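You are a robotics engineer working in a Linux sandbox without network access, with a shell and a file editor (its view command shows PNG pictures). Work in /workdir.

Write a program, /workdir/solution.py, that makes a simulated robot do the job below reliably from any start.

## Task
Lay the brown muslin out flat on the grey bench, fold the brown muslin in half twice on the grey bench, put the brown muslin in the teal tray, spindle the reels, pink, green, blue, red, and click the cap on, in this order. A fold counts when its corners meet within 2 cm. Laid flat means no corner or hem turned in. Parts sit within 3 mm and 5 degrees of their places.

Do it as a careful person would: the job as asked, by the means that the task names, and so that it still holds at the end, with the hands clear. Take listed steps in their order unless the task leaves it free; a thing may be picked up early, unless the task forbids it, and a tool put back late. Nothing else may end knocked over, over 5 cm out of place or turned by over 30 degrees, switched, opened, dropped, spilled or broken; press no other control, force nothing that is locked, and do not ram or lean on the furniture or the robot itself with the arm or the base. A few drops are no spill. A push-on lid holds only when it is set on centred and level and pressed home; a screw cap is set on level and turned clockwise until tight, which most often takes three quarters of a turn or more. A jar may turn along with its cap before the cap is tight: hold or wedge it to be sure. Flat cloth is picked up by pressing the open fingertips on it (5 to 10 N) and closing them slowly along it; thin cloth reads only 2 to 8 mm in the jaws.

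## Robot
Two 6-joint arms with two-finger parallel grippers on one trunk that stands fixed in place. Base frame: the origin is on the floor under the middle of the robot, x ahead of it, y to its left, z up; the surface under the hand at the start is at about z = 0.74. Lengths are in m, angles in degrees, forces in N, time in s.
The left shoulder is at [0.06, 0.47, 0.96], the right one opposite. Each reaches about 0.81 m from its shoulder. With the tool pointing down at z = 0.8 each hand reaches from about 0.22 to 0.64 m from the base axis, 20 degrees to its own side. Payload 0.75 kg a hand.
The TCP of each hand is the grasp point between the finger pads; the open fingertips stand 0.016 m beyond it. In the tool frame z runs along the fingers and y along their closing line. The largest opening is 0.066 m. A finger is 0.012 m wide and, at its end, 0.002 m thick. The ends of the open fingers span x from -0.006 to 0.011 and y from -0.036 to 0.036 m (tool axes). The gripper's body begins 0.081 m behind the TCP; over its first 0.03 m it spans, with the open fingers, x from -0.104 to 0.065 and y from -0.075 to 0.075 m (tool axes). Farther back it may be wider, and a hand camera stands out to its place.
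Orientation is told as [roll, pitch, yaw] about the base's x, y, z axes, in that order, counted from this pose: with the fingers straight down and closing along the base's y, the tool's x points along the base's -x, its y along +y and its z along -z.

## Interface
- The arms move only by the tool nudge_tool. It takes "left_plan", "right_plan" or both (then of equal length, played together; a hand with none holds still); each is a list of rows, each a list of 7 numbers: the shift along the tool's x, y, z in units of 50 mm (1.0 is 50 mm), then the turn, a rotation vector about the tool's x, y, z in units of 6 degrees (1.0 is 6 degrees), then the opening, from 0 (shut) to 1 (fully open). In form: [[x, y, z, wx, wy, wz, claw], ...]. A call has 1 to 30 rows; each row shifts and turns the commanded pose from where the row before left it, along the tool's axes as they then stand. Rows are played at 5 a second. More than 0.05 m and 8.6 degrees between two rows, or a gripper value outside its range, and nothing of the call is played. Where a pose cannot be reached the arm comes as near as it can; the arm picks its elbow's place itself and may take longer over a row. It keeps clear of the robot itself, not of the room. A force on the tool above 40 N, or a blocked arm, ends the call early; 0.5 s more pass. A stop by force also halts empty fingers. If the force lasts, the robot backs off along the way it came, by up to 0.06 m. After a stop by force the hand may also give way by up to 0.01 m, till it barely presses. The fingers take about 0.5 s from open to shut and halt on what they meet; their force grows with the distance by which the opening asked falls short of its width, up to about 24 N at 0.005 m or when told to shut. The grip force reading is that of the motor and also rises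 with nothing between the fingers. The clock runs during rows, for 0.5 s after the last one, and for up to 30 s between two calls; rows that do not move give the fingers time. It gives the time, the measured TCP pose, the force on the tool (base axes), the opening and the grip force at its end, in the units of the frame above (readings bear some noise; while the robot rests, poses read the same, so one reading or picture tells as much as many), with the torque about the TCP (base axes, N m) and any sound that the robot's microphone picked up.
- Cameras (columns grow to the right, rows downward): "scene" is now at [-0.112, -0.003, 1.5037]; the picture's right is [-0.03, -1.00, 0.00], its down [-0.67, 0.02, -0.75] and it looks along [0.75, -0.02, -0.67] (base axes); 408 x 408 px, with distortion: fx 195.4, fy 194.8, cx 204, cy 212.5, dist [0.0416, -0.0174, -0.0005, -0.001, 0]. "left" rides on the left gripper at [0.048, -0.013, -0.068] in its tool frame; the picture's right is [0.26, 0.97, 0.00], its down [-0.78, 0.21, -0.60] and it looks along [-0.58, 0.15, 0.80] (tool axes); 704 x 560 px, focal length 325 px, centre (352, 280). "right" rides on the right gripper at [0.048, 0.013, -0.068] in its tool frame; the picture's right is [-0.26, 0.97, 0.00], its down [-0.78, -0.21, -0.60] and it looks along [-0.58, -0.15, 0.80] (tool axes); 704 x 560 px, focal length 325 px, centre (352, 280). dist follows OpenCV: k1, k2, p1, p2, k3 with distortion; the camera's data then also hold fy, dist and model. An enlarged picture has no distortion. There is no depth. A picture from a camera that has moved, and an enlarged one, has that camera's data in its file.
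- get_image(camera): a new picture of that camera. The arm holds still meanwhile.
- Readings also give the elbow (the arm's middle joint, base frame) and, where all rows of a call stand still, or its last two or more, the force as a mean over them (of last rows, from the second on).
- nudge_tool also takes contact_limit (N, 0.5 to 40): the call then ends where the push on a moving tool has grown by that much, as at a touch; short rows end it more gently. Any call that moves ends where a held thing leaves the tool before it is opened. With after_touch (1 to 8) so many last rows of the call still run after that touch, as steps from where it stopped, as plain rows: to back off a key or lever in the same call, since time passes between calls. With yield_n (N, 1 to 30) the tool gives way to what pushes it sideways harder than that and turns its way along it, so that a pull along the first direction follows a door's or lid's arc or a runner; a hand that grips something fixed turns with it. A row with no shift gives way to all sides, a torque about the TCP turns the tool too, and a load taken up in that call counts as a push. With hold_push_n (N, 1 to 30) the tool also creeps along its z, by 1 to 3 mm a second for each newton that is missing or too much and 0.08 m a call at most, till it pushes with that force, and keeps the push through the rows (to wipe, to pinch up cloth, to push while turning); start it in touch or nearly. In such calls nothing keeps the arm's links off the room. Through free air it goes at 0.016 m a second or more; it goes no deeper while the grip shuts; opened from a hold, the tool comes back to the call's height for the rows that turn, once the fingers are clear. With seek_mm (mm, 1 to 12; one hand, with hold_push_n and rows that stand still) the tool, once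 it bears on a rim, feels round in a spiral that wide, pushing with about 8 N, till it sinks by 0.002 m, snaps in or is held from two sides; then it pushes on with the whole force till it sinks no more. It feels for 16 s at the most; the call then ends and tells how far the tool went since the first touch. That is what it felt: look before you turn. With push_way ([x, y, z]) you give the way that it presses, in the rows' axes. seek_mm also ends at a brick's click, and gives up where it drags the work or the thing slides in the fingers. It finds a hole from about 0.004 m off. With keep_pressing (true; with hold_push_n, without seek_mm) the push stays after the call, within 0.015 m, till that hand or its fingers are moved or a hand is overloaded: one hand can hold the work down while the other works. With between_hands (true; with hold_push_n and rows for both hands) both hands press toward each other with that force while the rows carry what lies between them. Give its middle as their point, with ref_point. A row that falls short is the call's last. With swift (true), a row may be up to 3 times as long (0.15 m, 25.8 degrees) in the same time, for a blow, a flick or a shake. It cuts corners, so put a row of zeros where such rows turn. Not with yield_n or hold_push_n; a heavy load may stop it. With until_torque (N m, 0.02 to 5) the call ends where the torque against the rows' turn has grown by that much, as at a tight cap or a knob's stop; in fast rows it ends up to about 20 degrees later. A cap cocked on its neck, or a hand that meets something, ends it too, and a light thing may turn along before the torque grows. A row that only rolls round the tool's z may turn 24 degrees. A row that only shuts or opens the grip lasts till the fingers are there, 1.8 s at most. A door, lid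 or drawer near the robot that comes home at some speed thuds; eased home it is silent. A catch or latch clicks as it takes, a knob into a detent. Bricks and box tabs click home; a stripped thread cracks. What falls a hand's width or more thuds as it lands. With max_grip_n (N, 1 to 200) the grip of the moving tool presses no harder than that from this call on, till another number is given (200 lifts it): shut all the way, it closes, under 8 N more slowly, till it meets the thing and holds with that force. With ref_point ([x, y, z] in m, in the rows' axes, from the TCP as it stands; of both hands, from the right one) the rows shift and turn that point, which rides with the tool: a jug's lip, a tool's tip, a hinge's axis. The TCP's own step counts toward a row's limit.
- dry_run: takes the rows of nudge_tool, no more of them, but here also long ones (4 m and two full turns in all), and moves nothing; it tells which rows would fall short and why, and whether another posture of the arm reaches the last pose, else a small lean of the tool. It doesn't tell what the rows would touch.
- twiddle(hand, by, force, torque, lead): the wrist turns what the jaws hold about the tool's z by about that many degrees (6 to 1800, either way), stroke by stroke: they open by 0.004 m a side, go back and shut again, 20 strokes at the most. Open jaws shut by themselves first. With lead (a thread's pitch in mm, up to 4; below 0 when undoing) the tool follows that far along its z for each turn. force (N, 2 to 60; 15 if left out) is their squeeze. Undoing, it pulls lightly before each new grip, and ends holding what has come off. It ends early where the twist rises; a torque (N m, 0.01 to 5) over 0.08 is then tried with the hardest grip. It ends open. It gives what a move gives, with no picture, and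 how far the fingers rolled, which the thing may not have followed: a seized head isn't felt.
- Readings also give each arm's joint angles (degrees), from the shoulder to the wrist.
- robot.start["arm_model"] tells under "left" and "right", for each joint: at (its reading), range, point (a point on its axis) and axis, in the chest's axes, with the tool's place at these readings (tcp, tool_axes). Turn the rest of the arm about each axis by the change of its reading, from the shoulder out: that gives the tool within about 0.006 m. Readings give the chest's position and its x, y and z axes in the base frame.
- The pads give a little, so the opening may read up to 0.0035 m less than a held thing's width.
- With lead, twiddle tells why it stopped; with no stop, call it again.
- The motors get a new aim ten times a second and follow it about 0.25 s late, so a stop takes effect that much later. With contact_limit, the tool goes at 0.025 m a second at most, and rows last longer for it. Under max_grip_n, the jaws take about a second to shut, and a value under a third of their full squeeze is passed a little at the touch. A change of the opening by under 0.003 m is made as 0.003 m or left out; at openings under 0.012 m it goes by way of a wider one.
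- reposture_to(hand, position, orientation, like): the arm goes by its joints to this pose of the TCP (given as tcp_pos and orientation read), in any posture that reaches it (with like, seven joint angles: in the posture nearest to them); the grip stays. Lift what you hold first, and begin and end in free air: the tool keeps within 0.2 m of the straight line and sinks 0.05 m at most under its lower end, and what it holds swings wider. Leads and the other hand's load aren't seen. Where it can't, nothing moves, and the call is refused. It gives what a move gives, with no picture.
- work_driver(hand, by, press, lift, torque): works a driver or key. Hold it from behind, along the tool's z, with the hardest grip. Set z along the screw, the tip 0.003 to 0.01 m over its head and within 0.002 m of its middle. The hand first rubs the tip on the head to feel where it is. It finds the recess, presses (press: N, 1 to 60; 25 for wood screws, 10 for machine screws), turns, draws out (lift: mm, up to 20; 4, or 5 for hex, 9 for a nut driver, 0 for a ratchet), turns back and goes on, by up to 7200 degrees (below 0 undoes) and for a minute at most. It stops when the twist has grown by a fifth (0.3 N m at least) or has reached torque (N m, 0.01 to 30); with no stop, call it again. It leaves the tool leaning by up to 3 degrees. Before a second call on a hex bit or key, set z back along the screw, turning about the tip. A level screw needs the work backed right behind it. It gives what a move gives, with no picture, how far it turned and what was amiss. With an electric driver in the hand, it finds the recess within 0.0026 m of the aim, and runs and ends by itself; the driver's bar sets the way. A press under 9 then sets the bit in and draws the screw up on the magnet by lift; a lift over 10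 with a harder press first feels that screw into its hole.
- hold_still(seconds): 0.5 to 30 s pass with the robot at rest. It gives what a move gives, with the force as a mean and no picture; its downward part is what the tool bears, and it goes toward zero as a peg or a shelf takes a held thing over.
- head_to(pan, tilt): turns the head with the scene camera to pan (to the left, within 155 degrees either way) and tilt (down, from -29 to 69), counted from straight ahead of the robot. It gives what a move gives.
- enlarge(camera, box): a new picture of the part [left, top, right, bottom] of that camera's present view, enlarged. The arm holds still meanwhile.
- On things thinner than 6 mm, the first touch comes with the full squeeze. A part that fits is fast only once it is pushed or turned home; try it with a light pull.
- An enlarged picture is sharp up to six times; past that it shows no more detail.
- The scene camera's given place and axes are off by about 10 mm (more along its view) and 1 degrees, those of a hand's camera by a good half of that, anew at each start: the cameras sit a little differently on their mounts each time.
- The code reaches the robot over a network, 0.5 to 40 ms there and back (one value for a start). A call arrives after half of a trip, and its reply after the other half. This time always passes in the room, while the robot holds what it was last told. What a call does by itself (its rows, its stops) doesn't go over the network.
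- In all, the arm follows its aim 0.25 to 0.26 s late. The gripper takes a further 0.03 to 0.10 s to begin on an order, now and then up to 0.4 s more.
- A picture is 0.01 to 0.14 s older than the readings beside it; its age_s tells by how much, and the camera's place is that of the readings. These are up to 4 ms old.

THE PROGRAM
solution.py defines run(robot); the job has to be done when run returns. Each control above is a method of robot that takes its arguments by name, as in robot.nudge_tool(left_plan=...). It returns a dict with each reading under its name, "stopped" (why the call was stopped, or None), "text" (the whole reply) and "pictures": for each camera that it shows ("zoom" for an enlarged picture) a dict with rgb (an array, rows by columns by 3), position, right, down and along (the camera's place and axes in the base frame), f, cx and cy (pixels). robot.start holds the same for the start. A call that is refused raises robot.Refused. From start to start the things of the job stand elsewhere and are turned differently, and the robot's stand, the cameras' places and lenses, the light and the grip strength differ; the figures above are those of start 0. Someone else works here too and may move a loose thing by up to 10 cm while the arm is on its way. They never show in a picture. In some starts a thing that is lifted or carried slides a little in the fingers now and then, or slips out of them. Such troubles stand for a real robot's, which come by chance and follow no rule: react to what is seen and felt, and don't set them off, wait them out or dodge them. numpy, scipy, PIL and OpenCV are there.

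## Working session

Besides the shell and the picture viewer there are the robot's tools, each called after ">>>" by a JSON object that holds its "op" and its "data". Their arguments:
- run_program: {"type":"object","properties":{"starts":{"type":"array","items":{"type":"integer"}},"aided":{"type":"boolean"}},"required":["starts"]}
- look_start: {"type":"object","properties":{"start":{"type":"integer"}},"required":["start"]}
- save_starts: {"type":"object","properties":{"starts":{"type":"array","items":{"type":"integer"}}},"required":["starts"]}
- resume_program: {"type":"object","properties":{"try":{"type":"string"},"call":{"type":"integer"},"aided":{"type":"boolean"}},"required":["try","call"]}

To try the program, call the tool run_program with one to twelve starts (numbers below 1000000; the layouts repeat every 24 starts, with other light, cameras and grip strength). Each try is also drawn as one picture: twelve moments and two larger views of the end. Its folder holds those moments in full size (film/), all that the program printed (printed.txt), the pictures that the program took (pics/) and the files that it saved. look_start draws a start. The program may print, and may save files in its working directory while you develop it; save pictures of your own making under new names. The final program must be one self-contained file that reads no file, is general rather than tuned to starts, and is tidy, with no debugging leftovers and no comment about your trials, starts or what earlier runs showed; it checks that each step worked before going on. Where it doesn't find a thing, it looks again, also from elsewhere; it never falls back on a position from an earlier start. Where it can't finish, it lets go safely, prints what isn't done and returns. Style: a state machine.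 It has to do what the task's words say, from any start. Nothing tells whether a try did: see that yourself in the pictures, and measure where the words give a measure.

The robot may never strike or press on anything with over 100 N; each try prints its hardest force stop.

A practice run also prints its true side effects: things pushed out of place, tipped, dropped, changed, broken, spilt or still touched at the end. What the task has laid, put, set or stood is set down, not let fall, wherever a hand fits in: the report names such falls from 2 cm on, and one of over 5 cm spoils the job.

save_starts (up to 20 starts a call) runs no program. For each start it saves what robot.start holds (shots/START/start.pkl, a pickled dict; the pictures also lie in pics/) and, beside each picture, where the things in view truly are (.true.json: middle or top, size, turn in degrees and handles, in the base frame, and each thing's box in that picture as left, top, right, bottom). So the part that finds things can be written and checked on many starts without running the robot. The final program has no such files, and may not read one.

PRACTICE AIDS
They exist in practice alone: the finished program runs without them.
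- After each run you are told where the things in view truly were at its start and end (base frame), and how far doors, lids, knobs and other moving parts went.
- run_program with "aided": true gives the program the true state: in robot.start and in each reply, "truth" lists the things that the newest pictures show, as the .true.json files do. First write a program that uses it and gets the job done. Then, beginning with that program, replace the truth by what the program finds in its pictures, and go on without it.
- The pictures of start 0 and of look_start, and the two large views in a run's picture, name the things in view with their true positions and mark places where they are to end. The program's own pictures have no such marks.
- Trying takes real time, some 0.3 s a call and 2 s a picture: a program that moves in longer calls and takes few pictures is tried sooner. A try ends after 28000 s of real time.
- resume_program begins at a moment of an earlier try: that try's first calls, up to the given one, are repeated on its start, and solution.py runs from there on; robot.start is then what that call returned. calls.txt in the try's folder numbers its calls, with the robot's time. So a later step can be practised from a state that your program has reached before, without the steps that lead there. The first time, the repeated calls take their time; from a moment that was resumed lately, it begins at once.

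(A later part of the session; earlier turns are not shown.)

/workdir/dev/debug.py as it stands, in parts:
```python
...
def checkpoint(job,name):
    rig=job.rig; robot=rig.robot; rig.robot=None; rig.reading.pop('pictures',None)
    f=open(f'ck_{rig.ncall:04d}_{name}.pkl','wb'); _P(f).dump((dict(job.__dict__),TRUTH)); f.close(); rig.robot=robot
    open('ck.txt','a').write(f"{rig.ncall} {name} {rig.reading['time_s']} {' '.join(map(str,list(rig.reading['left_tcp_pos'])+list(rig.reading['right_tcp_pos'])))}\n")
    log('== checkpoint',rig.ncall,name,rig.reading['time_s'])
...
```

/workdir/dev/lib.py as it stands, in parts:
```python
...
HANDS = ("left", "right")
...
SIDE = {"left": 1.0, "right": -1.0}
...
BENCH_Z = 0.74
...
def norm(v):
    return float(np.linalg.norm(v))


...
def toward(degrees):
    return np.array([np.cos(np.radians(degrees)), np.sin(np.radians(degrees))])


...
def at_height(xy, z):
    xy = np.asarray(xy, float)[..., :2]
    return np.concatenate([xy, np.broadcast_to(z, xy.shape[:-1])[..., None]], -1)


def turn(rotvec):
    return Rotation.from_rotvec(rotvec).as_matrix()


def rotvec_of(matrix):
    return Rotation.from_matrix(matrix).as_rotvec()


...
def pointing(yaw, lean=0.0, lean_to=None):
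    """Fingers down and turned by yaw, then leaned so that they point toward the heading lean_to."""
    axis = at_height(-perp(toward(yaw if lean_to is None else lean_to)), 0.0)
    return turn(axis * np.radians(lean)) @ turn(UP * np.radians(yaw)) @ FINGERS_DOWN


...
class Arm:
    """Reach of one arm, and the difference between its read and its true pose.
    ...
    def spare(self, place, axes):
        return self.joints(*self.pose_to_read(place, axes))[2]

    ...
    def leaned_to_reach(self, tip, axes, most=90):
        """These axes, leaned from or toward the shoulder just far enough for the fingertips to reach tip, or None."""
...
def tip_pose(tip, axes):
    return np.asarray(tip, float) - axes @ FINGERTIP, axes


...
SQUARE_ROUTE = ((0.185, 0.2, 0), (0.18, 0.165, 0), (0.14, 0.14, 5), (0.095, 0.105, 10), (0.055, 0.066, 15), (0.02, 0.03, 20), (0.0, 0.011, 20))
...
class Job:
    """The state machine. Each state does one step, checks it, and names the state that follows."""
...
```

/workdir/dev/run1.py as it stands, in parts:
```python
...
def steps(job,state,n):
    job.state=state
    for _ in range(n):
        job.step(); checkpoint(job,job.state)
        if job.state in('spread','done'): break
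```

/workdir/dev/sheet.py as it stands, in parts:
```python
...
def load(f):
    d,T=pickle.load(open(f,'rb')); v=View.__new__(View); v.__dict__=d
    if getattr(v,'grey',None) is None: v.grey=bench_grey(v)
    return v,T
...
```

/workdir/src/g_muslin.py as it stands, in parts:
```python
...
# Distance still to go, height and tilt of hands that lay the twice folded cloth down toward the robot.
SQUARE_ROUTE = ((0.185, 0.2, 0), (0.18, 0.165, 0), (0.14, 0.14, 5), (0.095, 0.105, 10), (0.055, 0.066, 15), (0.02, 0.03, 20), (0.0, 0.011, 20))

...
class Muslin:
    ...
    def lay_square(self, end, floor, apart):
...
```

```bash
cd /workdir && cat src/d_calibration.py; cat dev/debug.py dev/run0.py dev/run1.py dev/t6.py dev/t36.py; cat build.py
```

```text
# ---------------------------------------------------------------- finding the true poses of arms and cameras

# Where each hand looks from: the thing, the fingertips' place from it, the yaw and the lean.
SURVEY_VIEWS = {
    "right": (("reels", -0.04, -0.04, 0.2, 10, 0), ("reels", 0.03, -0.08, 0.2, 55, 5), ("reels", 0.1, -0.02, 0.2, 100, 0),
              ("reels", -0.03, 0.02, 0.16, -10, 0), ("reels", -0.07, 0.13, 0.2, -50, 5), ("reels", 0.06, 0.16, 0.17, -70, 5),
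              ("reels", 0.0, 0.25, 0.2, -75, 15), ("tray", -0.08, -0.22, 0.2, 60, 15), ("reels", -0.05, 0.08, 0.27, 0, 20)),
    "left": (("tray", -0.1, 0.15, 0.2, -45, 5), ("tray", 0.04, 0.19, 0.18, -100, 5), ("tray", -0.12, 0.0, 0.2, 5, 0),
             ("tray", -0.1, -0.15, 0.17, 45, 10), ("tray", 0.03, -0.2, 0.17, 75, 0), ("reels", 0.04, 0.24, 0.17, -100, 0),
             ("reels", -0.08, 0.17, 0.15, -55, 5), ("reels", -0.1, 0.13, 0.18, -10, 0), ("tray", -0.06, 0.03, 0.28, -30, 25))}


def finger_edges(opening, count):
    """Points on the outline of both fingers in the tool frame, and the outline's directions there."""
    points, tangents = [], []
    for side in (1, -1):
        for (a, b), (first, last) in zip(FINGER_EDGES, ((0.12, 0.7), (0.3, 0.7), (0.15, 1.0))):
            line = a + np.linspace(first, last, count)[:, None] * (b - a) + [0, opening / 2, 0]
            points.append(line * [1, side, 1])
            tangents.append(np.tile(unit(b - a) * [1, side, 1], (count, 1)))
    return np.concatenate(points), np.concatenate(tangents)


class Survey:
    """Fits the errors of both arms and all cameras to pictures of the reels, the board and the bench's edges."""

    def __init__(self, rig):
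        self.rig = rig
        self.shots = []
        self.fingers = {}
        self.holes = {}
        self.board = None       # x, y, yaw
        self.tray = None        # x, y, yaw
        self.bench = None       # front and right edge as distances from the origin, and yaw

    def take_pictures(self):
        """The scene camera finds the reels and the tray; then each hand looks at them from all sides."""
        rig = self.rig
        self.add("scene", rig.scene_view(at_height([[0.25, -0.55], [0.25, 0.55], [0.9, 0.0]], BENCH_Z)))
        reels = guess_reels(self.shots[0]["view"])
        if len(reels) < 3:
            raise Trouble("the reels are not in sight")
        middle = {"reels": np.mean(list(reels.values()), 0) + UP * REEL_HEIGHT / 2,
                  "tray": at_height(guess_tray(self.shots[0]["view"]), BENCH_Z + TRAY_HEIGHT)}
        self.add("scene", rig.scene_view(middle["reels"] + [0.04, 0.0, 0.0], 0.2))
        self.add("scene", rig.scene_view(middle["tray"], 0.2))
        for hand, views in SURVEY_VIEWS.items():
            for thing, dx, dy, dz, yaw, lean in views:
                tip = middle[thing] + [dx, dy, dz - FINGERTIP[2]]
                axes = rig.arms[hand].leaned_to_reach(tip, pointing(yaw, lean))
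                if axes is not None:
                    rig.move({hand: tip_pose(tip, axes)})
                    self.add(hand, rig.look(hand))
            rig.move({hand: PARKED[hand]})

    def add(self, camera, view):
        shot = {"camera": camera, "view": view, "hidden": None, "holes": {}}
        if camera != "scene":
            shot["pose"] = read_pose(self.rig.reading, camera)
            shot["joints"] = self.rig.arms[camera].joints(*shot["pose"])[:2]
        hsv = hsv_of(view.rgb, bench_grey(view))
        for name in REEL_RADIUS:
            pixel = find_reel_hole(view, hsv, name, self.holes.get(name), 0.09)
            if pixel is not None:
                shot["holes"][name] = pixel
                self.holes.setdefault(name, view.on_level(pixel, BOARD_Z + REEL_HEIGHT))
        self.shots.append(shot)

    def measure_fingers(self, hand):
        """The fingers are what stays dark in all pictures of a hand; their outline shows how the camera sits."""
        arm, shots = self.rig.arms[hand], [s for s in self.shots if s["camera"] == hand]
        rgb = np.max([s["view"].rgb for s in shots], 0)
        grey = rgb.mean(2)
        dark = opened((grey < 0.5 * np.percentile(grey, 75)).astype(np.uint8), 1)
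        for shot in shots:
            shot["hidden"] = cv2.dilate(dark, disc(3))
        view = shots[0]["view"].moved(*arm.mount)
        view.rgb = rgb
        points, tangents = finger_edges(self.rig.opening(hand), 8)
        tips = []
        for side, (mask, _, _) in zip((-1, 1), sorted(blobs(dark)[:2], key=lambda blob: blob[2][0])):
            edge = outline(mask)
            tips.append(edge[np.argmin(edge @ [1.2 * side, 1.0])])
        corners = (FINGER_EDGES[1, 0] + [0, self.rig.opening(hand) / 2, 0]) * [[1, -1, 1], [1, 1, 1]]
        spread = arm.ERROR_SPREAD[11:]

        def mounted(x):
            return view.moved(*arm.camera_mount(np.r_[np.zeros(11), x]))

        x = least_squares(lambda x: np.r_[(mounted(x).project(corners) - tips).ravel(), x / spread],
                          np.zeros(6), x_scale=spread).x
        for reach in (8, 4, 2):
            pixels, normals, found = find_edges(mounted(x), points, tangents, reach)
            x = least_squares(lambda x: np.r_[np.sum((mounted(x).project(points) - pixels) * normals, 1)[found] / 0.4,
                                              x / spread], x, x_scale=spread, loss="soft_l1").x
        arm.errors[11:] = x
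        self.fingers[hand] = view, points[found], pixels[found], normals[found]

    def guess_board(self, view):
        chart = Chart((0.15, -0.75), (0.95, 0.85), 0.004)
        hsv = chart.draw(view, hsv_of(view.rgb, bench_grey(view)), BOARD_Z)
        score = (colour_mask(hsv, "board") & (hsv[..., 2] < 0.9)) - 1.5 * ((hsv[..., 2] > 0.88) & (hsv[..., 1] < 0.1))
        middle = np.mean([p[:2] for p in self.holes.values()], 0)
        near = np.linalg.norm(chart.points(0.0)[..., :2] - middle, axis=-1) < 0.2
        return best_rectangle(chart, score, BOARD_SIZE, np.arange(-90, 90, 3.0), near)

    @staticmethod
    def board_edges(board):
        return polygon_edges(rectangle(board[:2], BOARD_SIZE, board[2]), BOARD_Z, 16)

    @staticmethod
    def bench_edges(bench):
        ahead = toward(bench[2])
        front = bench[0] * ahead + np.linspace(-0.6, 0.6, 49)[:, None] * perp(ahead)
        right = bench[1] * perp(ahead) + np.linspace(0.33, 0.9, 16)[:, None] * ahead
        ways = np.r_[np.tile(perp(ahead), (len(front), 1)), np.tile(ahead, (len(right), 1))]
        return at_height(np.r_[front, right], BENCH_Z), at_height(ways, 0.0)

    def guess_bench(self):
        """The bench ends where its grey ends in the hands' pictures."""
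        chart = Chart((0.1, -0.95), (0.9, 0.6), 0.003)
        grey, seen = np.zeros(chart.shape), np.zeros(chart.shape)
        for shot in self.shots:
            if shot["camera"] != "scene":
                view = shot["view"]
                hsv = hsv_of(view.rgb, bench_grey(view))
                shows = chart.draw(view, 1 - shot["hidden"], BENCH_Z)
                grey += shows * chart.draw(view, ((hsv[..., 1] < 0.13) & (hsv[..., 2] > 0.6)).astype(np.uint8), BENCH_Z)
                seen += shows
        points = chart.points(0.0)[..., :2][seen > 0]
        vote = (grey / np.maximum(seen, 1) - 0.5)[seen > 0]

        def best_edge(way):
            order = np.argsort(-points @ way)
            total = np.where(points[order] @ way < self.board[:2] @ way - 0.08, np.cumsum(vote[order]), -np.inf)
            return total.max(), points[order[total.argmax()]] @ way

        yaw = max(np.arange(-20, 20.1, 0.5), key=lambda yaw: best_edge(toward(yaw))[0])
        front = best_edge(toward(yaw))[1]
        points, vote = (a[points @ toward(yaw) > front] for a in (points, vote))
        self.bench = np.array([front, best_edge(perp(toward(yaw)))[1], yaw])

    def cameras(self, errors):
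        """Places and axes of all shots' cameras, given the errors of the arms and of the scene camera."""
        places, axes = np.zeros((len(self.shots), 3)), np.zeros((len(self.shots), 3, 3))
        for camera, (index, place, pose, points, ways) in self.groups.items():
            if camera == "scene":
                places[index], axes[index] = place + errors[camera][:3], turn(errors[camera][3:]) @ pose
                continue
            arm = self.rig.arms[camera]
            offset, mount = arm.camera_mount(errors[camera])
            rotation, shift = arm.error_motion(points, ways, errors[camera])
            places[index] = (rotation @ (place + pose @ offset)[..., None])[..., 0] + shift
            axes[index] = rotation @ pose @ mount
        return places, axes

    def group_shots(self):
        self.groups = {}
        for camera in HANDS + ("scene",):
            index = [i for i, s in enumerate(self.shots) if s["camera"] == camera]
            shots = [self.shots[i] for i in index]
            if camera == "scene":
                self.groups[camera] = (index, np.array([s["view"].place for s in shots]),
                                       np.array([s["view"].axes for s in shots]), None, None)
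            else:
                self.groups[camera] = (index, *(np.array([s[key][k] for s in shots])
                                                for key in ("pose", "joints") for k in (0, 1)))

    def landmarks(self, holes, board, tray, bench):
        return np.concatenate([holes, self.board_edges(board)[0], tray_edges(tray)[0], self.bench_edges(bench)[0]])

    def sightings(self, shot, reaches):
        """Landmark numbers, pixels and measuring directions in one shot; edges are sought within their reaches."""
        names, view = list(self.holes), shot["view"]
        rows = [([names.index(name)], [uv], [1.5 * way])
                for (name, uv), way in itertools.product(shot["holes"].items(), np.eye(2))]
        first = len(names)
        for thing, (points, tangents) in (("board", self.board_edges(self.board)), ("tray", tray_edges(self.tray)),
                                          ("bench", self.bench_edges(self.bench))):
            if thing in reaches:
                outside = faces(view, points, tangents)
                uv, across, found = find_edges(
                    view, points, tangents, reaches[thing], shot["hidden"], tealness(view) if thing == "tray" else None,
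                    {"board": outside, "tray": ~outside, "bench": None}[thing])
                if thing == "tray":
                    found &= ~outside
                if thing == "bench" and shot["camera"] == "scene":
                    found &= np.abs(tangents[:, 0]) > 0.5
                rows.append((first + np.nonzero(found)[0], uv[found], across[found]))
            first += len(points)
        return [np.concatenate([row[k] for row in rows] or [np.zeros((0,) + (2,) * (k > 0))]) for k in range(3)]

    def adjust(self, scale, reaches):
        """One round of the fit, tolerant of misses beyond scale (pixels); tells each camera's share of close ones."""
        names, rig = list(self.holes), self.rig
        seen = [self.sightings(shot, reaches) for shot in self.shots]
        index = np.repeat(np.arange(len(seen)), [len(s[0]) for s in seen])
        mark, pixel, normal = (np.concatenate(part) for part in zip(*seen))
        focal, centre = (np.array([getattr(s["view"], key) for s in self.shots])[index] for key in ("focal", "centre"))
        parts = [rig.arms["left"].errors, rig.arms["right"].errors, rig.scene_error,
                 np.ravel([self.holes[n] for n in names]), self.board, self.tray, self.bench]
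        cuts = np.cumsum([len(p) for p in parts])[:-1]
        start = np.concatenate(parts)
        spread = np.r_[Arm.ERROR_SPREAD, Arm.ERROR_SPREAD, [0.012] * 3, np.radians([1.2] * 3),
                       [0.1, 0.1, 0.003] * len(names), [0.1, 0.1, 20] * 3]
        prior = np.where(np.arange(len(start)) < cuts[2], 0.0, start)
        prior[cuts[2] + 2:cuts[3]:3] = BOARD_Z + REEL_HEIGHT - 0.002

        def residuals(x):
            left, right, scene, holes, *outlines = np.split(x, cuts)
            errors = {"left": left, "right": right, "scene": scene}
            places, axes = self.cameras(errors)
            marks = self.landmarks(holes.reshape(-1, 3), *outlines)
            local = np.einsum("ni,nij->nj", marks[mark.astype(int)] - places[index], axes[index])
            misses = [np.sum((local[:, :2] / local[:, 2:] * focal + centre - pixel) * normal, 1) / scale]
            for hand, (view, points, uv, across) in self.fingers.items():
                mounted = view.moved(*rig.arms[hand].camera_mount(errors[hand]))
                misses.append(np.sum((mounted.project(points) - uv) * across, 1) / 0.5)
            misses = np.concatenate(misses)
            return np.r_[np.sign(misses) * np.sqrt(np.log1p(misses ** 2)), (x - prior) / spread]

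        fit = least_squares(residuals, start, x_scale=spread, max_nfev=12)
        left, right, rig.scene_error, holes, self.board, self.tray, self.bench = np.split(fit.x, cuts)
        rig.arms["left"].errors, rig.arms["right"].errors = left, right
        self.holes = dict(zip(names, holes.reshape(-1, 3)))
        for shot, place, axes in zip(self.shots, *self.cameras({"left": left, "right": right, "scene": rig.scene_error})):
            shot["view"] = shot["view"].moved(place, axes)
        close = np.abs(fit.fun[:len(index)]) < 1.2
        cameras = np.array([s["camera"] for s in self.shots])[index]
        return {camera: float(close[cameras == camera].sum() / max((cameras == camera).sum(), 100))
                for camera in self.groups}

    def solve(self):
        """Fit everything, from coarse to fine; tells for each camera what share of its measurements agree."""
        for hand in HANDS:
            self.measure_fingers(hand)
        self.group_shots()
        for camera, (index, *_) in self.groups.items():
            self.rig.grey[camera] = np.median([bench_grey(self.shots[i]["view"]) for i in index], 0)
        self.board, self.tray, self.bench = np.zeros((3, 3))
        self.adjust(6.0, {})
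        self.board, self.tray = self.guess_board(self.shots[0]["view"]), guess_tray(self.shots[0]["view"])
        self.adjust(4.0, {"tray": 45})
        self.adjust(1.5, {"tray": 20, "board": 10})
        self.adjust(0.8, {"tray": 8, "board": 5})
        self.guess_bench()
        self.adjust(0.6, {"tray": 4, "board": 3, "bench": 6})
        return self.adjust(0.4, {"tray": 3, "board": 2, "bench": 2})
import time, pickle, traceback, os
_LOG=[None]
def log(*a):
    if _LOG[0] is None: _LOG[0]=open('log.txt','a')
    print(*a,file=_LOG[0],flush=True)
def f3(v,n=3): return np.round(np.asarray(v,float),n).tolist()
TRUTH={}
_call=Rig.call
def _logged(self,control,**k):
    r=_call(self,control,**k); self.ncall=getattr(self,'ncall',0)+1
    for t in r.get('truth') or []: TRUTH[t['name']]=t
    if r.get('stopped'): log('   STOP',self.ncall,r['stopped'][:150])
    return r
Rig.call=_logged
def st(rig,h): return f"[{rig.ncall} t{rig.reading['time_s']}] {h} tip{f3(rig.tip(h),4)} lean{angle_between(rig.pose(h)[1][:,2],-UP):.0f} F{f3(rig.force(h),1)} w{rig.opening(h)}"
import glob as _glob, copy as _copy
def checkpoint(job,name):
    rig=job.rig; robot=rig.robot; rig.robot=None; rig.reading.pop('pictures',None)
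    f=open(f'ck_{rig.ncall:04d}_{name}.pkl','wb'); _P(f).dump((dict(job.__dict__),TRUTH)); f.close(); rig.robot=robot
    open('ck.txt','a').write(f"{rig.ncall} {name} {rig.reading['time_s']} {' '.join(map(str,list(rig.reading['left_tcp_pos'])+list(rig.reading['right_tcp_pos'])))}\n")
    log('== checkpoint',rig.ncall,name,rig.reading['time_s'])
class _P(pickle.Pickler):
    def persistent_id(self,o):
        return o.__name__ if isinstance(o,type) and globals().get(o.__name__) is o and o.__module__==Trouble.__module__ else None
    def reducer_override(self,o):
        t=type(o)
        if t.__module__==Trouble.__module__ and globals().get(t.__name__) is t and not isinstance(o,type):
            import copyreg; return copyreg._reconstructor,(t,object,None),o.__dict__
        return NotImplemented
class _U(pickle.Unpickler):
    def persistent_load(self,n): return globals()[n]
def restore(job,robot):
    JOB[0]=job
    s=robot.start
    if s['time_s']<1: return None
    key=np.r_[s['time_s']*0.01,s['left_tcp_pos'],s['right_tcp_pos']]; c=[]
    for f in _glob.glob('/workdir/runs/*_start'+os.getcwd().split('start')[-1].split('_')[0]+'*/ck.txt'):
        for l in open(f):
            w=l.split(); c.append((round(norm(np.array(w[2:],float)*np.r_[0.01,np.ones(6)]-key),4),-int(f.split('/')[-2][:3]),f[:-6]+f'ck_{int(w[0]):04d}_{w[1]}.pkl',w[1]))
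    d,_,f,name=min(c); log('restore',f,d)
    state,T=_U(open(f,'rb')).load(); job.__dict__.update(state); TRUTH.update(T); job.rig.robot=robot
    if d>0.003:
        rig=job.rig; rig.reading.update({k:v for k,v in s.items() if k!='pictures'})
        for h in HANDS: rig.aim[h]=read_pose(s,h); rig.jaws[h]=rig.opening(h) if rig.opening(h)>0.012 else 0.0
        rig.lead={h:np.zeros(6) for h in HANDS}; rig.ncall=500
    return name
def save(name,view):
    cv2.imwrite(name+'.png',view.rgb[...,::-1]); pickle.dump((view.__dict__,dict(TRUTH)),open(name+'.pkl','wb'))
def gauge(job,p):
    job=getattr(job,'rig',job)
    B=np.array(TRUTH['small project board']['centre']); p=np.asarray(p,float)
    return (p-B)@turn(UP*np.radians(wrap(job.board[2],180))).T+np.r_[job.board[:2],B[2]]
def tcorners(job): return gauge(job,TRUTH['brown muslin']['own_corners'])
_play=Rig.play
def _checked(self,paths,**k):
    for h,p in paths.items():
        sp=[self.arms[h].spare(a,b) for a,b,_ in p]
        if min(sp)<-1: log('   REACH',h,f3(min(sp),1),f3(p[int(np.argmin(sp))][0]))
    return _play(self,paths,**k)
Rig.play=_checked

def snap(rig,sh):
    name=f's{rig.ncall:03d}'; save(name,sh.view)
    m=TRUTH.get('brown muslin')
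    log(name,'share',f3(sh.share,2),*[f"({t.corner[0]:.3f},{t.corner[1]:.3f} a{t.angle:.0f} c{t.crooked*1000:.1f} b{t.blunt*1000:.1f})" for t in sh.corners()])
    if m: log('     true',f3(tcorners(rig)),'open',m['lies_open'],'top',m['top_z'])

def peek(rig,tag,pairs=((0,1),(3,2))):
    rig.call('get_image',camera='scene'); c=tcorners(rig)
    log('  ',tag,*[f3((c[a]-c[b])*1000,0) for a,b in pairs],'low',*[f3(c[b][:2]) for a,b in pairs],'top',TRUTH['brown muslin']['top_z'])

PAIRS={-1:((0,1),(3,2)),1:((0,2),(1,2),(3,2))}; JOB=[None]
def run(robot):
    job=Job.__new__(Job)
    if not restore(job,robot): job.__init__(robot)
    t0=job.rig.reading['time_s']
    while job.state!='done' and not STOP(job,job.rig.reading['time_s']-t0):
        try: job.step()
        except Exception: log(traceback.format_exc()); return
        checkpoint(job,job.state)
def next_experiment():
    for k in range(1000):
        try: os.close(os.open(f'/workdir/dev/exp/{k}',os.O_CREAT|os.O_EXCL)); return k
        except FileExistsError: pass
def run(robot):
    job=Job.__new__(Job)
    if not restore(job,robot): job.__init__(robot)
    k=next_experiment(); log('experiment',k)
    try: EXPERIMENTS[k%len(EXPERIMENTS)](job)
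    except Exception: log(traceback.format_exc())
    checkpoint(job,job.state)
def steps(job,state,n):
    job.state=state
    for _ in range(n):
        job.step(); checkpoint(job,job.state)
        if job.state in('spread','done'): break
def STOP(job,t): return t>260
_restore=restore
def restore(job,robot):
    name=_restore(job,robot)
    if name and not hasattr(job.rig,'lead'): job.rig.lead={h:np.zeros(6) for h in HANDS}
    if name=='end':
        rig=job.rig; rig.grey={'left':np.array([171,184,181.]),'right':np.array([179,181,174.])}; rig.board=job.board
        rig.grey['scene']=bench_grey(rig.scene)
        job.muslin=Muslin(rig,job.front,job.yr,job.m.posts); job.state='spread'; job.visits=dict.fromkeys(Job.STATES,0)
        job.tray_home=np.r_[job.tray[:2],wrap(job.tray[2],90)]; job.tray=job.tray_aside=np.array([job.front+0.135,job.yr+0.67,0]); del job.m
    return name
exec(open('/workdir/dev/t6.py').read()); exec(open('/workdir/dev/run1.py').read())
def go(job,state,n):
    job.visits=dict.fromkeys(Job.STATES,0); steps(job,state,n)
EXPERIMENTS=[lambda job:go(job,'fold_once',5)]
import glob,sys
code=''.join(open(f).read() for f in sorted(glob.glob('/workdir/src/[a-y]_*.py')))
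clean=''.join(l for l in code.splitlines(True) if not l.rstrip().endswith('#D'))
open('/workdir/dev/lib.py','w').write(clean)
if len(sys.argv)>1:
    code+='\n\n'+open('/workdir/dev/debug.py').read()+'\n\n'+open('/workdir/dev/run0.py').read()+''.join(open(f).read() for f in sys.argv[1:])
else:
    code=clean+open('/workdir/src/z_run.py').read()
open('/workdir/solution.py','w').write(code)
```

```bash
cd /workdir && export OMP_NUM_THREADS=1 && cat > /tmp/r4.py <<'E'
import pickle
exec(open('/workdir/dev/lib.py').read())
s=pickle.load(open('/workdir/shots/14/start.pkl','rb'))
arms={h:Arm(h,s) for h in HANDS}
for front,right in((0.28,-0.10),(0.23,-0.05)):
  for h in HANDS:
    for tilt in (-20,-10,0,10,20):
        ax=turn(-np.radians(tilt)*at_height(toward(90),0.0))@pointing(90,24*(h=='right'))
        out=[]
        for back,up,_ in SQUARE_ROUTE:
            tip=np.array([front+0.05+back,right+0.08+SIDE[h]*0.076,BENCH_Z+up])
            l=arms[h].leaned_to_reach(tip,ax)
            out.append(None if l is None else (round(np.degrees(norm(rotvec_of(l@ax.T)))),round(arms[h].spare(*tip_pose(tip,l)))))
        print(front,h,tilt,np.round(ax[:,2],2),out)
E
python /tmp/r4.py; tail -20 runs/104_start14/log.txt
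```

```text
0.28 left -20 [-0.34  0.   -0.94] [(30, 4), (24, 0), (15, 2), (3, 1), (0, 9), (0, 9), (0, 9)]
0.28 left -10 [-0.17  0.   -0.98] [(21, 2), (18, 4), (9, 4), (0, 7), (0, 9), (0, 9), (0, 9)]
0.28 left 0 [ 0.  0. -1.] [(15, 5), (9, 1), (0, 1), (0, 9), (0, 9), (0, 9), (0, 9)]
0.28 left 10 [ 0.17 -0.   -0.98] [(6, 2), (3, 3), (0, 9), (0, 9), (0, 9), (0, 9), (0, 9)]
0.28 left 20 [ 0.34 -0.   -0.94] [(0, 4), (0, 9), (0, 9), (0, 9), (0, 6), (15, 7), (12, 6)]
0.28 right -20 [-0.31  0.41 -0.86] [(9, 3), (3, 0), (0, 9), (0, 9), (0, 9), (0, 9), (0, 9)]
0.28 right -10 [-0.16  0.41 -0.9 ] [(0, 2), (0, 7), (0, 9), (0, 9), (0, 9), (0, 9), (0, 9)]
0.28 right 0 [ 0.    0.41 -0.91] [(0, 9), (0, 9), (0, 9), (0, 9), (0, 9), (0, 9), (0, 9)]
0.28 right 10 [ 0.16  0.41 -0.9 ] [(0, 9), (0, 9), (0, 9), (0, 9), (0, 9), (0, 7), (0, 3)]
0.28 right 20 [ 0.31  0.41 -0.86] [(0, 9), (0, 9), (0, 9), (0, 9), (0, 3), None, None]
0.23 left -20 [-0.34  0.   -0.94] [(9, 1), (6, 3), (0, 9), (0, 9), (0, 9), (0, 9), (0, 9)]
0.23 left -10 [-0.17  0.   -0.98] [(3, 3), (0, 5), (0, 9), (0, 9), (0, 9), (0, 9), (0, 9)]
0.23 left 0 [ 0.  0. -1.] [(0, 9), (0, 9), (0, 9), (0, 9), (0, 9), (0, 9), (0, 9)]
0.23 left 10 [ 0.17 -0.   -0.98] [(0, 9), (0, 9), (0, 9), (0, 9), (0, 9), (0, 8), (0, 4)]
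0.23 left 20 [ 0.34 -0.   -0.94] [(0, 9), (0, 9), (0, 9), (0, 8), (15, 7), (9, 6), (6, 6)]
0.23 right -20 [-0.31  0.41 -0.86] [(3, 1), (0, 3), (0, 9), (0, 9), (0, 9), (0, 9), (0, 9)]
0.23 right -10 [-0.16  0.41 -0.9 ] [(0, 7), (0, 9), (0, 9), (0, 9), (0, 9), (0, 9), (0, 9)]
0.23 right 0 [ 0.    0.41 -0.91] [(0, 9), (0, 9), (0, 9), (0, 9), (0, 9), (0, 9), (0, 9)]
0.23 right 10 [ 0.16  0.41 -0.9 ] [(0, 9), (0, 9), (0, 9), (0, 9), (0, 9), (0, 6), (0, 2)]
0.23 right 20 [ 0.31  0.41 -0.86] [(0, 9), (0, 9), (0, 9), (0, 9), (0, 5), None, None]
  shut [146 t242.1] left tip[0.464, 0.2411, 0.7638] lean0 F[0.7, 0.1, -2.2] w0.0019
  pressed along [0.472, -0.08] yaw 91 [153 t247.1] right tip[0.4705, -0.0814, 0.743] lean0 F[-4.0, -4.1, 9.7] w0.0415
  shut [155 t251.1] right tip[0.4723, -0.0807, 0.762] lean0 F[0.8, 1.0, -2.4] w0.0018
== checkpoint 156 gripped 251.1
   lifted [-20.0, -1.0, 3.0] [-17.0, -0.0, 2.0] low [0.485, -0.09] [0.472, 0.262] top 0.958
   once [-1.0, 3.0, 1.0] [-2.0, -1.0, 9.0] low [0.297, -0.118] [0.293, 0.24] top 0.754
== checkpoint 164 fold_twice 272.0
s165 share 0.51 (0.294,-0.116 a91 c1.0 b3.6) (0.474,-0.113 a86 c0.5 b3.3) (0.471,0.237 a88 c0.6 b3.1) (0.292,0.240 a90 c0.8 b3.2)
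     true [[0.296, -0.115, 0.742], [0.297, -0.118, 0.741], [0.293, 0.24, 0.742], [0.291, 0.239, 0.751]] open 0.5 top 0.754
  pressed along [0.452, 0.062] yaw 0 [174 t282.4] left tip[0.4527, 0.0623, 0.7432] lean0 F[0.8, -1.5, 12.0] w0.0417
  shut [176 t287.6] left tip[0.4518, 0.0637, 0.7601] lean0 F[-0.3, 0.1, -2.3] w0.0023
  ridge [0.309, 0.062] [0.321, 0.062] [189 t298.1] right tip[0.3213, 0.0645, 0.7535] lean24 F[1.2, 5.6, -1.2] w0.042
  shut [191 t299.1] right tip[0.3208, 0.0632, 0.7512] lean24 F[1.8, 3.8, 0.5] w0.0029
== checkpoint 192 gripped2 299.1
   lifted [1.0, -13.0, 2.0] [5.0, -9.0, -1.0] [-2.0, 14.0, 7.0] low [0.297, 0.074] [0.297, 0.074] [0.297, 0.074] top 0.966
   hung [18.0, -11.0, 5.0] [12.0, -2.0, 0.0] [-17.0, 1.0, 9.0] low [0.495, -0.11] [0.495, -0.11] [0.495, -0.11] top 0.967
== checkpoint 197 hung 306.6
TROUBLE fold_twice the right hand cannot reach [ 0.35 -0.09  0.77]
== checkpoint 201 spread 316.4
== checkpoint 201 spread 316.4
```

```bash
cd /workdir && python - <<'E'
import re
p='src/g_muslin.py'; s=open(p).read()
s=s.replace("SQUARE_ROUTE = ((0.185, 0.2, 0), (0.18, 0.165, 0), (0.14, 0.14, 5), (0.095, 0.105, 10), (0.055, 0.066, 15), (0.02, 0.03, 20), (0.0, 0.011, 20))","SQUARE_ROUTE = ((0.185, 0.2, 0), (0.18, 0.165, 0), (0.14, 0.14, 5), (0.095, 0.105, 8), (0.055, 0.066, 8), (0.02, 0.03, 8), (0.0, 0.011, 8))")
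open(p,'w').write(s)
E
cat > dev/t37.py <<'E'
exec(open('/workdir/dev/t6.py').read()); exec(open('/workdir/dev/run1.py').read())
def go(job,state,n):
    job.visits=dict.fromkeys(Job.STATES,0); steps(job,state,n)
def e1(job):
    m=job.muslin
    m.lay_square(np.array([m.front+0.05,m.right+0.08]),0.0,min(norm(job.rig.tip('left')-job.rig.tip('right')),0.152))
    checkpoint(job,'fetch_tray')
    go(job,'fetch_tray',3)
EXPERIMENTS=[e1]
E
rm -f dev/exp/*; python build.py dev/t37.py
```

```text
(no output)
```

>>> {"op": "resume_program", "data": {"try": "104_start14", "call": 197, "aided": true}}

```text
start 14: the program ran to its end; ended at 403 s after 64 calls; force stops 0; side effects: none; picture: runs/105_start14/film.png
truly, at the start (base frame, m): brown muslin middle [0.536, 0.073, 0.763], its own corners [[0.502, 0.062, 0.741], [0.557, -0.037, 0.756], [0.5, 0.121, 0.789], [0.489, 0.205, 0.746]], 18% lying open; grey bench top [0.68, 0.035, 0.74], turned -90.0 degrees; tray top [0.434, 0.324, 0.745], turned -90.0 degrees; pink lace reel middle [0.422, -0.282, 0.76], turned -176.0 degrees; green lace reel middle [0.311, -0.159, 0.756], turned -144.0 degrees; blue lace reel middle [0.392, -0.385, 0.756], turned -86.0 degrees; red lace reel middle [0.314, -0.298, 0.758], turned -81.0 degrees; wooden end cap middle [0.47, -0.183, 0.757], turned -60.0 degrees; small project board middle [0.47, -0.27, 0.744], turned -90.0 degrees; reel spindle middle [0.56, -0.245, 0.805], turned -90.0 degrees; teal tray middle [0.434, 0.324, 0.755], turned -90.0 degrees
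truly, at the end (base frame, m): brown muslin middle [0.432, 0.309, 0.748], its own corners [[0.516, 0.221, 0.746], [0.524, 0.229, 0.746], [0.523, 0.235, 0.746], [0.491, 0.264, 0.746]], 27% lying open; grey bench top [0.68, 0.035, 0.74], turned -90.0 degrees; tray top [0.426, 0.324, 0.745], turned -91.0 degrees; pink lace reel middle [0.422, -0.282, 0.76], turned -176.0 degrees; green lace reel middle [0.311, -0.159, 0.756], turned -144.0 degrees; blue lace reel middle [0.392, -0.385, 0.756], turned -86.0 degrees; red lace reel middle [0.314, -0.298, 0.758], turned -81.0 degrees; wooden end cap middle [0.47, -0.183, 0.757], turned -60.0 degrees; small project board middle [0.47, -0.27, 0.744], turned -90.0 degrees; teal tray middle [0.426, 0.324, 0.755], turned -91.0 degrees; reel spindle middle [0.56, -0.245, 0.805], turned -90.0 degrees; yellow t-shirt middle [0.643, 0.549, 0.772], its own corners (two of the hem, then the upper outer ends) [[0.564, 0.545, 0.741], [0.636, 0.553, 0.741], [0.692, 0.451, 0.741], [0.588, 0.626, 0.741]], the middle of its top edge [0.727, 0.527, 0.745], 20% lying open
```

```bash
cd /workdir && cat runs/105_start14/log.txt; ls runs/105_start14/*.png; cat show shown m
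```

```text
restore /workdir/runs/104_start14/ck_0197_hung.pkl 0.0003
experiment 0
   hung [17.0, -6.0, 4.0] [11.0, 0.0, 0.0] [-19.0, 1.0, 9.0] low [0.501, -0.111] [0.501, -0.111] [0.501, -0.111] top 0.966
== checkpoint 199 hung 307.4
   held [10.0, 1.0, 0.0] [8.0, 1.0, 0.0] [-36.0, 31.0, -1.0] low [0.469, -0.125] [0.469, -0.125] [0.469, -0.125] top 0.781
   laid [11.0, 3.0, 0.0] [9.0, 2.0, 0.0] [-37.0, 30.0, 0.0] low [0.472, -0.125] [0.472, -0.125] [0.472, -0.125] top 0.76
== checkpoint 205 fetch_tray 324.2
s206 share 0.25 (0.307,-0.112 a80 c1.4 b5.4) (0.486,-0.124 a84 c1.9 b6.9) (0.499,0.053 a89 c0.9 b3.1) (0.329,0.062 a100 c1.0 b1.5)
     true [[0.483, -0.122, 0.741], [0.481, -0.123, 0.741], [0.472, -0.125, 0.741], [0.435, -0.095, 0.741]] open 0.25 top 0.76
  tray gripped [212 t331.9] left tip[0.4153, 0.6929, 0.7561] lean1 F[-0.3, -0.1, 5.6] w0.0047
== checkpoint 217 stow 342.0
s218 share 0.25 (0.307,-0.112 a80 c1.6 b5.4) (0.486,-0.124 a84 c2.2 b6.7) (0.500,0.053 a87 c0.6 b3.5) (0.325,0.063 a95 c1.2 b4.3)
     true [[0.483, -0.122, 0.741], [0.481, -0.123, 0.741], [0.472, -0.125, 0.741], [0.435, -0.095, 0.741]] open 0.25 top 0.76
   corner [0.325, 0.063] [0.321, 0.07] [0.321, 0.072]
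  pressed astride [0.327, 0.056] yaw 84 [225 t351.7] left tip[0.3253, 0.0537, 0.7435] lean0 F[1.8, -4.6, 10.0] w0.0415
  shut [227 t359.8] left tip[0.3252, 0.0559, 0.7617] lean0 F[0.2, -1.3, -2.5] w0.0036
   corner [0.307, -0.112] [0.3, -0.11] [0.301, -0.108]
  pressed astride [0.31, -0.097] yaw 84 [234 t365.0] right tip[0.3089, -0.0995, 0.7472] lean23 F[0.0, 2.8, 8.9] w0.0417
  shut [236 t368.9] right tip[0.3113, -0.0978, 0.7679] lean24 F[1.4, 2.0, -2.5] w0.0034
== checkpoint 237 gripped3 368.9
   lifted [8.0, -3.0, 7.0] [3.0, 2.0, 1.0] [-10.0, 25.0, 26.0] low [0.397, -0.109] [0.397, -0.109] [0.397, -0.109] top 0.978
   REACH right -1.1 [0.478, 0.099, 0.979]
   hung [31.0, 0.0, 6.0] [10.0, 1.0, 4.0] [-17.0, 22.0, 28.0] low [0.505, 0.114] [0.505, 0.114] [0.505, 0.114] top 0.953
== checkpoint 242 hung 376.2
   held [-9.0, -15.0, 0.0] [0.0, -7.0, 0.0] [-32.0, 30.0, -1.0] low [0.507, 0.107] [0.507, 0.107] [0.507, 0.107] top 0.767
   laid [-8.0, -15.0, 0.0] [0.0, -7.0, 0.0] [-32.0, 30.0, 0.0] low [0.506, 0.106] [0.506, 0.106] [0.506, 0.106] top 0.765
in tray [[0.498, 0.091, 0.746], [0.506, 0.099, 0.746], [0.506, 0.106, 0.746], [0.474, 0.136, 0.746]]
== checkpoint 249 move_tray_back 388.3
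  tray gripped [255 t395.7] left tip[0.4144, 0.3211, 0.7573] lean0 F[0.7, 0.1, 1.2] w0.0047
home [[0.517, 0.222, 0.746], [0.525, 0.23, 0.746], [0.524, 0.236, 0.746], [0.492, 0.265, 0.746]]
== checkpoint 261 done 403.0
== checkpoint 261 done 403.0
runs/105_start14/film.png
runs/105_start14/g227.png
runs/105_start14/g236.png
runs/105_start14/h220.png
runs/105_start14/h229.png
runs/105_start14/s206.png
runs/105_start14/s218.png
runs/105_start14/tray1.png
runs/105_start14/tray2.png
#!/bin/bash
# usage: ./show [n back] [pattern] -> log of the run and a montage of its pictures
cd /workdir; d=$(ls -d runs/*/ | tail -${1:-1} | head -1); echo $d; date +%T; grep -v '^s[0-9]' $d/log.txt | cut -c1-${W:-210}; ./m ${C:-4} ${H:-330} $(ls -tr $d/${2:-s[0-9]*}.png)
#!/bin/bash
# usage: ./shown n pattern -> logs of the last n runs and one montage
cd /workdir; ds=$(ls -d runs/*/ | tail -$1); date +%T; fs=""
for d in $ds; do echo $d; grep -v '^s[0-9]\|^restore\|^== \|^experiment' $d/log.txt | cut -c1-${W:-210}; fs="$fs $(ls -tr $d/$2.png)"; done; ./m ${C:-4} ${H:-300} $fs
#!/bin/bash
# usage: ./m cols height files...  -> view/a.png
python /workdir/dev/mont.py /workdir/view/a.png "$@"
```

View /workdir/runs/105_start14/film.png

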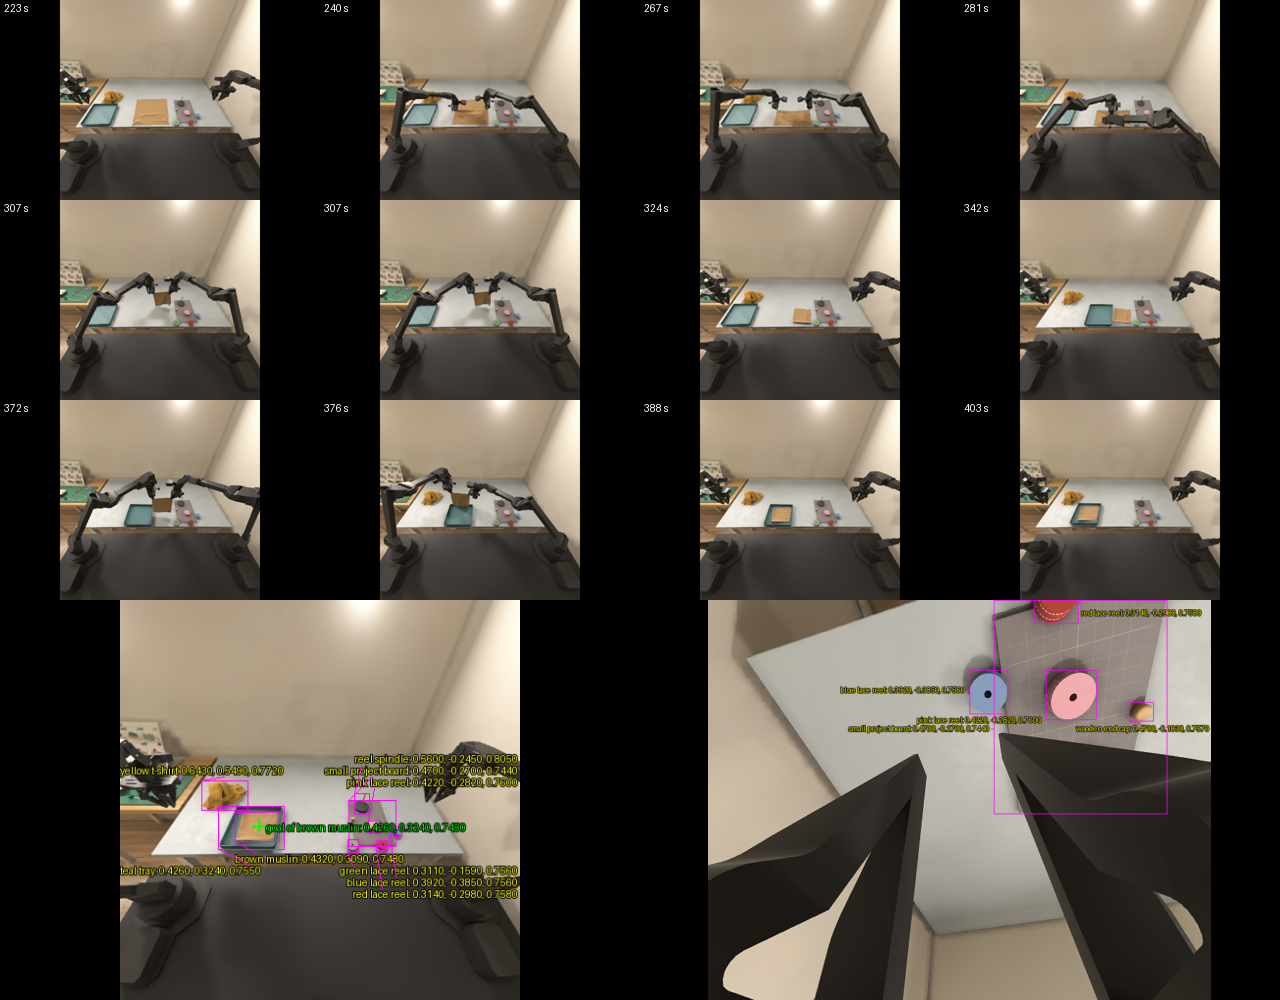

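```bash
cd /workdir && d=runs/105_start14; ./m 3 480 $d/s206.png $d/h220.png $d/h229.png $d/g227.png $d/g236.png $d/tray2.png; cat runs/101_start14/log.txt | cut -c1-200 | tail -20
```

```text
restore /workdir/runs/087_start14/ck_0169_strip.pkl 0.0021
experiment 0
s170 share 0.51 (0.329,-0.088 a91 c0.7 b2.3) (0.506,-0.084 a90 c1.2 b1.9) (0.509,0.266 a86 c0.7 b2.2) (0.328,0.269 a88 c0.7 b3.6)
     true [[0.331, -0.086, 0.741], [0.331, -0.089, 0.741], [0.33, 0.268, 0.743], [0.329, 0.268, 0.75]] open 0.49 top 0.753
  side shift [-0.008, -0.0]
  pressed [179 t275.5] left tip[0.4876, 0.0913, 0.7435] lean0 F[-3.8, 1.9, 7.8] w0.0421
  shut [182 t281.2] left tip[0.4883, 0.0913, 0.8077] lean0 F[0.0, 0.1, -2.2] w0.0024
  pressed [190 t287.7] right tip[0.3455, 0.0905, 0.7525] lean33 F[-0.2, -1.4, 0.9] w0.0395
  shut [193 t294.4] right tip[0.3427, 0.0886, 0.7634] lean33 F[2.5, 7.8, -3.0] w0.003
   lifted [4.0, -5.0, 1.0] [-1.0, -2.0, 3.0] [-9.0, 12.0, 8.0] low [0.325, 0.092] [0.325, 0.092] [0.325, 0.092] top 0.969
== checkpoint 196 lifted 297.1
   held [11.0, 1.0, -1.0] [2.0, 1.0, -1.0] [2.0, 0.0, 5.0] low [0.343, -0.123] [0.343, -0.123] [0.343, -0.123] top 0.778
== checkpoint 201 held 306.7
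s205 share 0.26 (0.341,-0.124 a90 c0.7 b3.6) (0.525,-0.103 a85 c1.4 b4.4) (0.500,0.072 a92 c0.9 b2.6) (0.318,0.051 a90 c0.6 b4.9)
     true [[0.355, -0.123, 0.743], [0.344, -0.122, 0.743], [0.342, -0.123, 0.744], [0.343, -0.123, 0.75]] open 0.26 top 0.757
   open [13.0, 0.0, -1.0] [2.0, 1.0, -1.0] [1.0, 0.0, 6.0] low [0.342, -0.123] [0.342, -0.123] [0.342, -0.123] top 0.757
== checkpoint 206 stow 315.6
```

View /workdir/view/a.png

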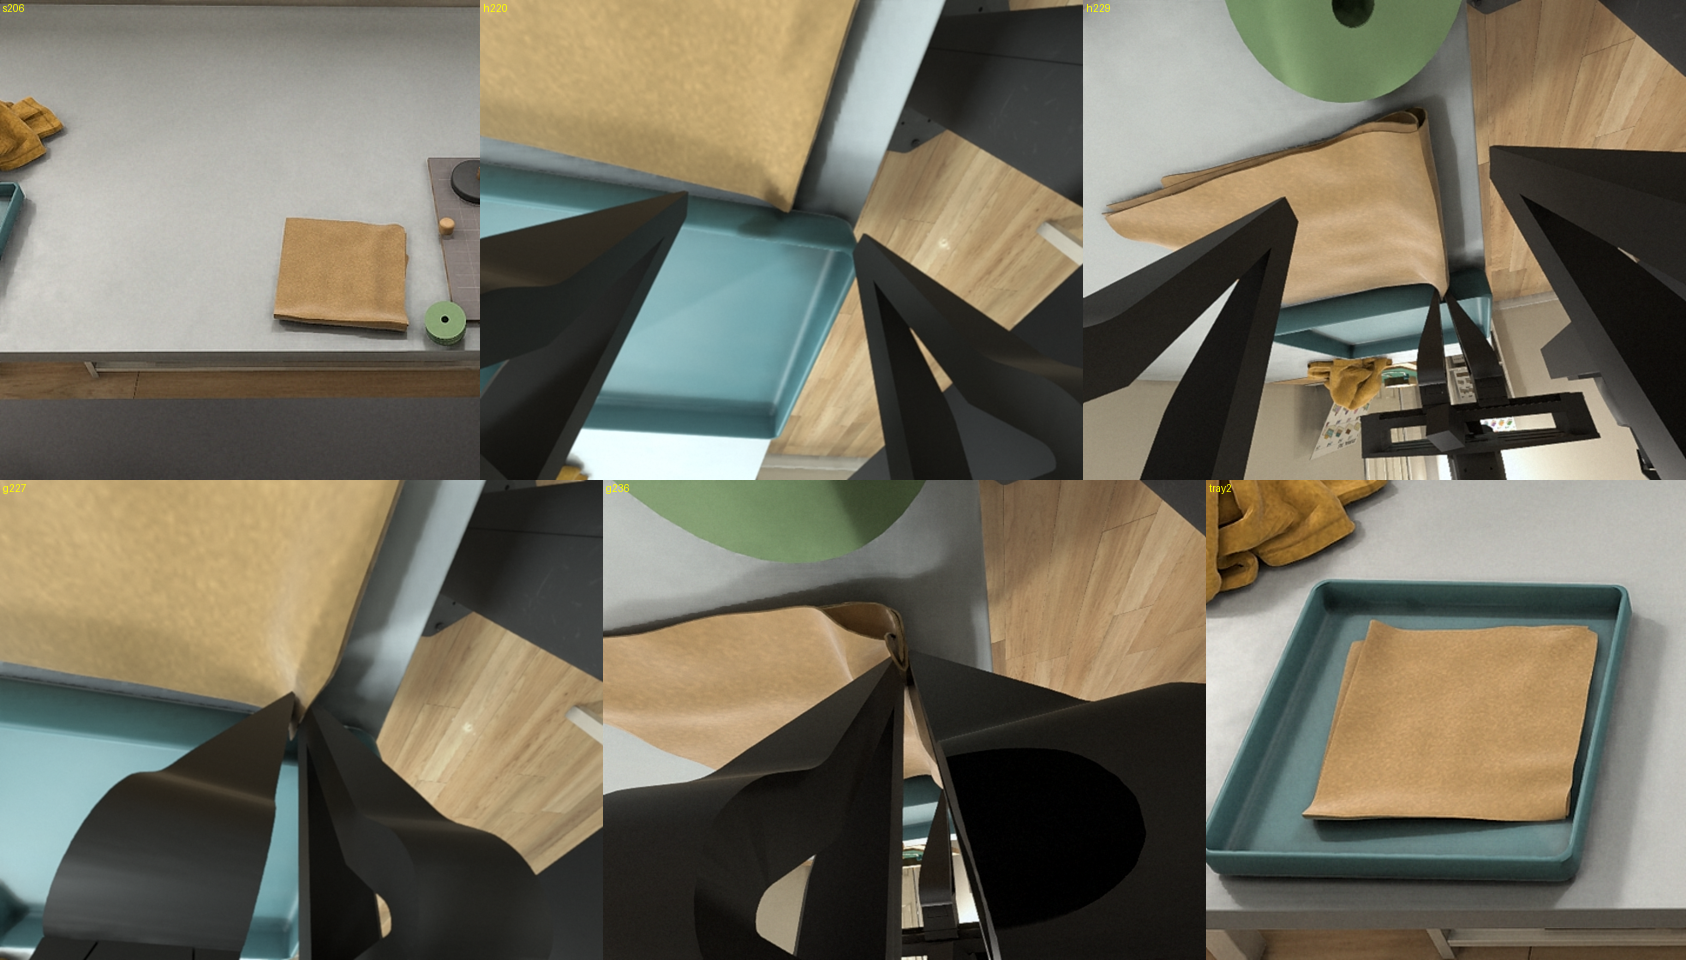

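```bash
cd /workdir && ls -t dev/t*.py | head; ls runs/101_start14 | head -30; grep -n "lifted\|held" dev/t34.py dev/t35.py | head; tail -45 dev/t35.py
```

```text
dev/t37.py
dev/t36.py
dev/t35.py
dev/t34.py
dev/t33.py
dev/t32.py
dev/t29.py
dev/t31.py
dev/t30.py
dev/t27.py
calls.txt
ck.txt
ck_0196_lifted.pkl
ck_0201_held.pkl
ck_0206_stow.pkl
film
film.png
g179.pkl
g179.png
g182.pkl
g182.png
g190.pkl
g190.png
g193.pkl
g193.png
h172.pkl
h172.png
log.txt
pics
printed.txt
s170.pkl
s170.png
s197.pkl
s197.png
s205.pkl
s205.png
solution.py
dev/t34.py:27:    peek(rig,'lifted',P); checkpoint(job,'lifted')
dev/t34.py:34:    peek(rig,'held',P); checkpoint(job,'held')
exec(open('/workdir/dev/t34.py').read())
EXPERIMENTS=[lambda j:fold2(j,lift=0.06,opening=0.04,press=0,rise=0.008,inset=0.016,rows=1),lambda j:fold2(j,lift=0.09,opening=0.04,press=0,rise=0.016,inset=0.022),lambda j:fold2(j,lift=0.04,opening=0.04,press=0,rise=0.008,inset=0.032,lean=33)]
```

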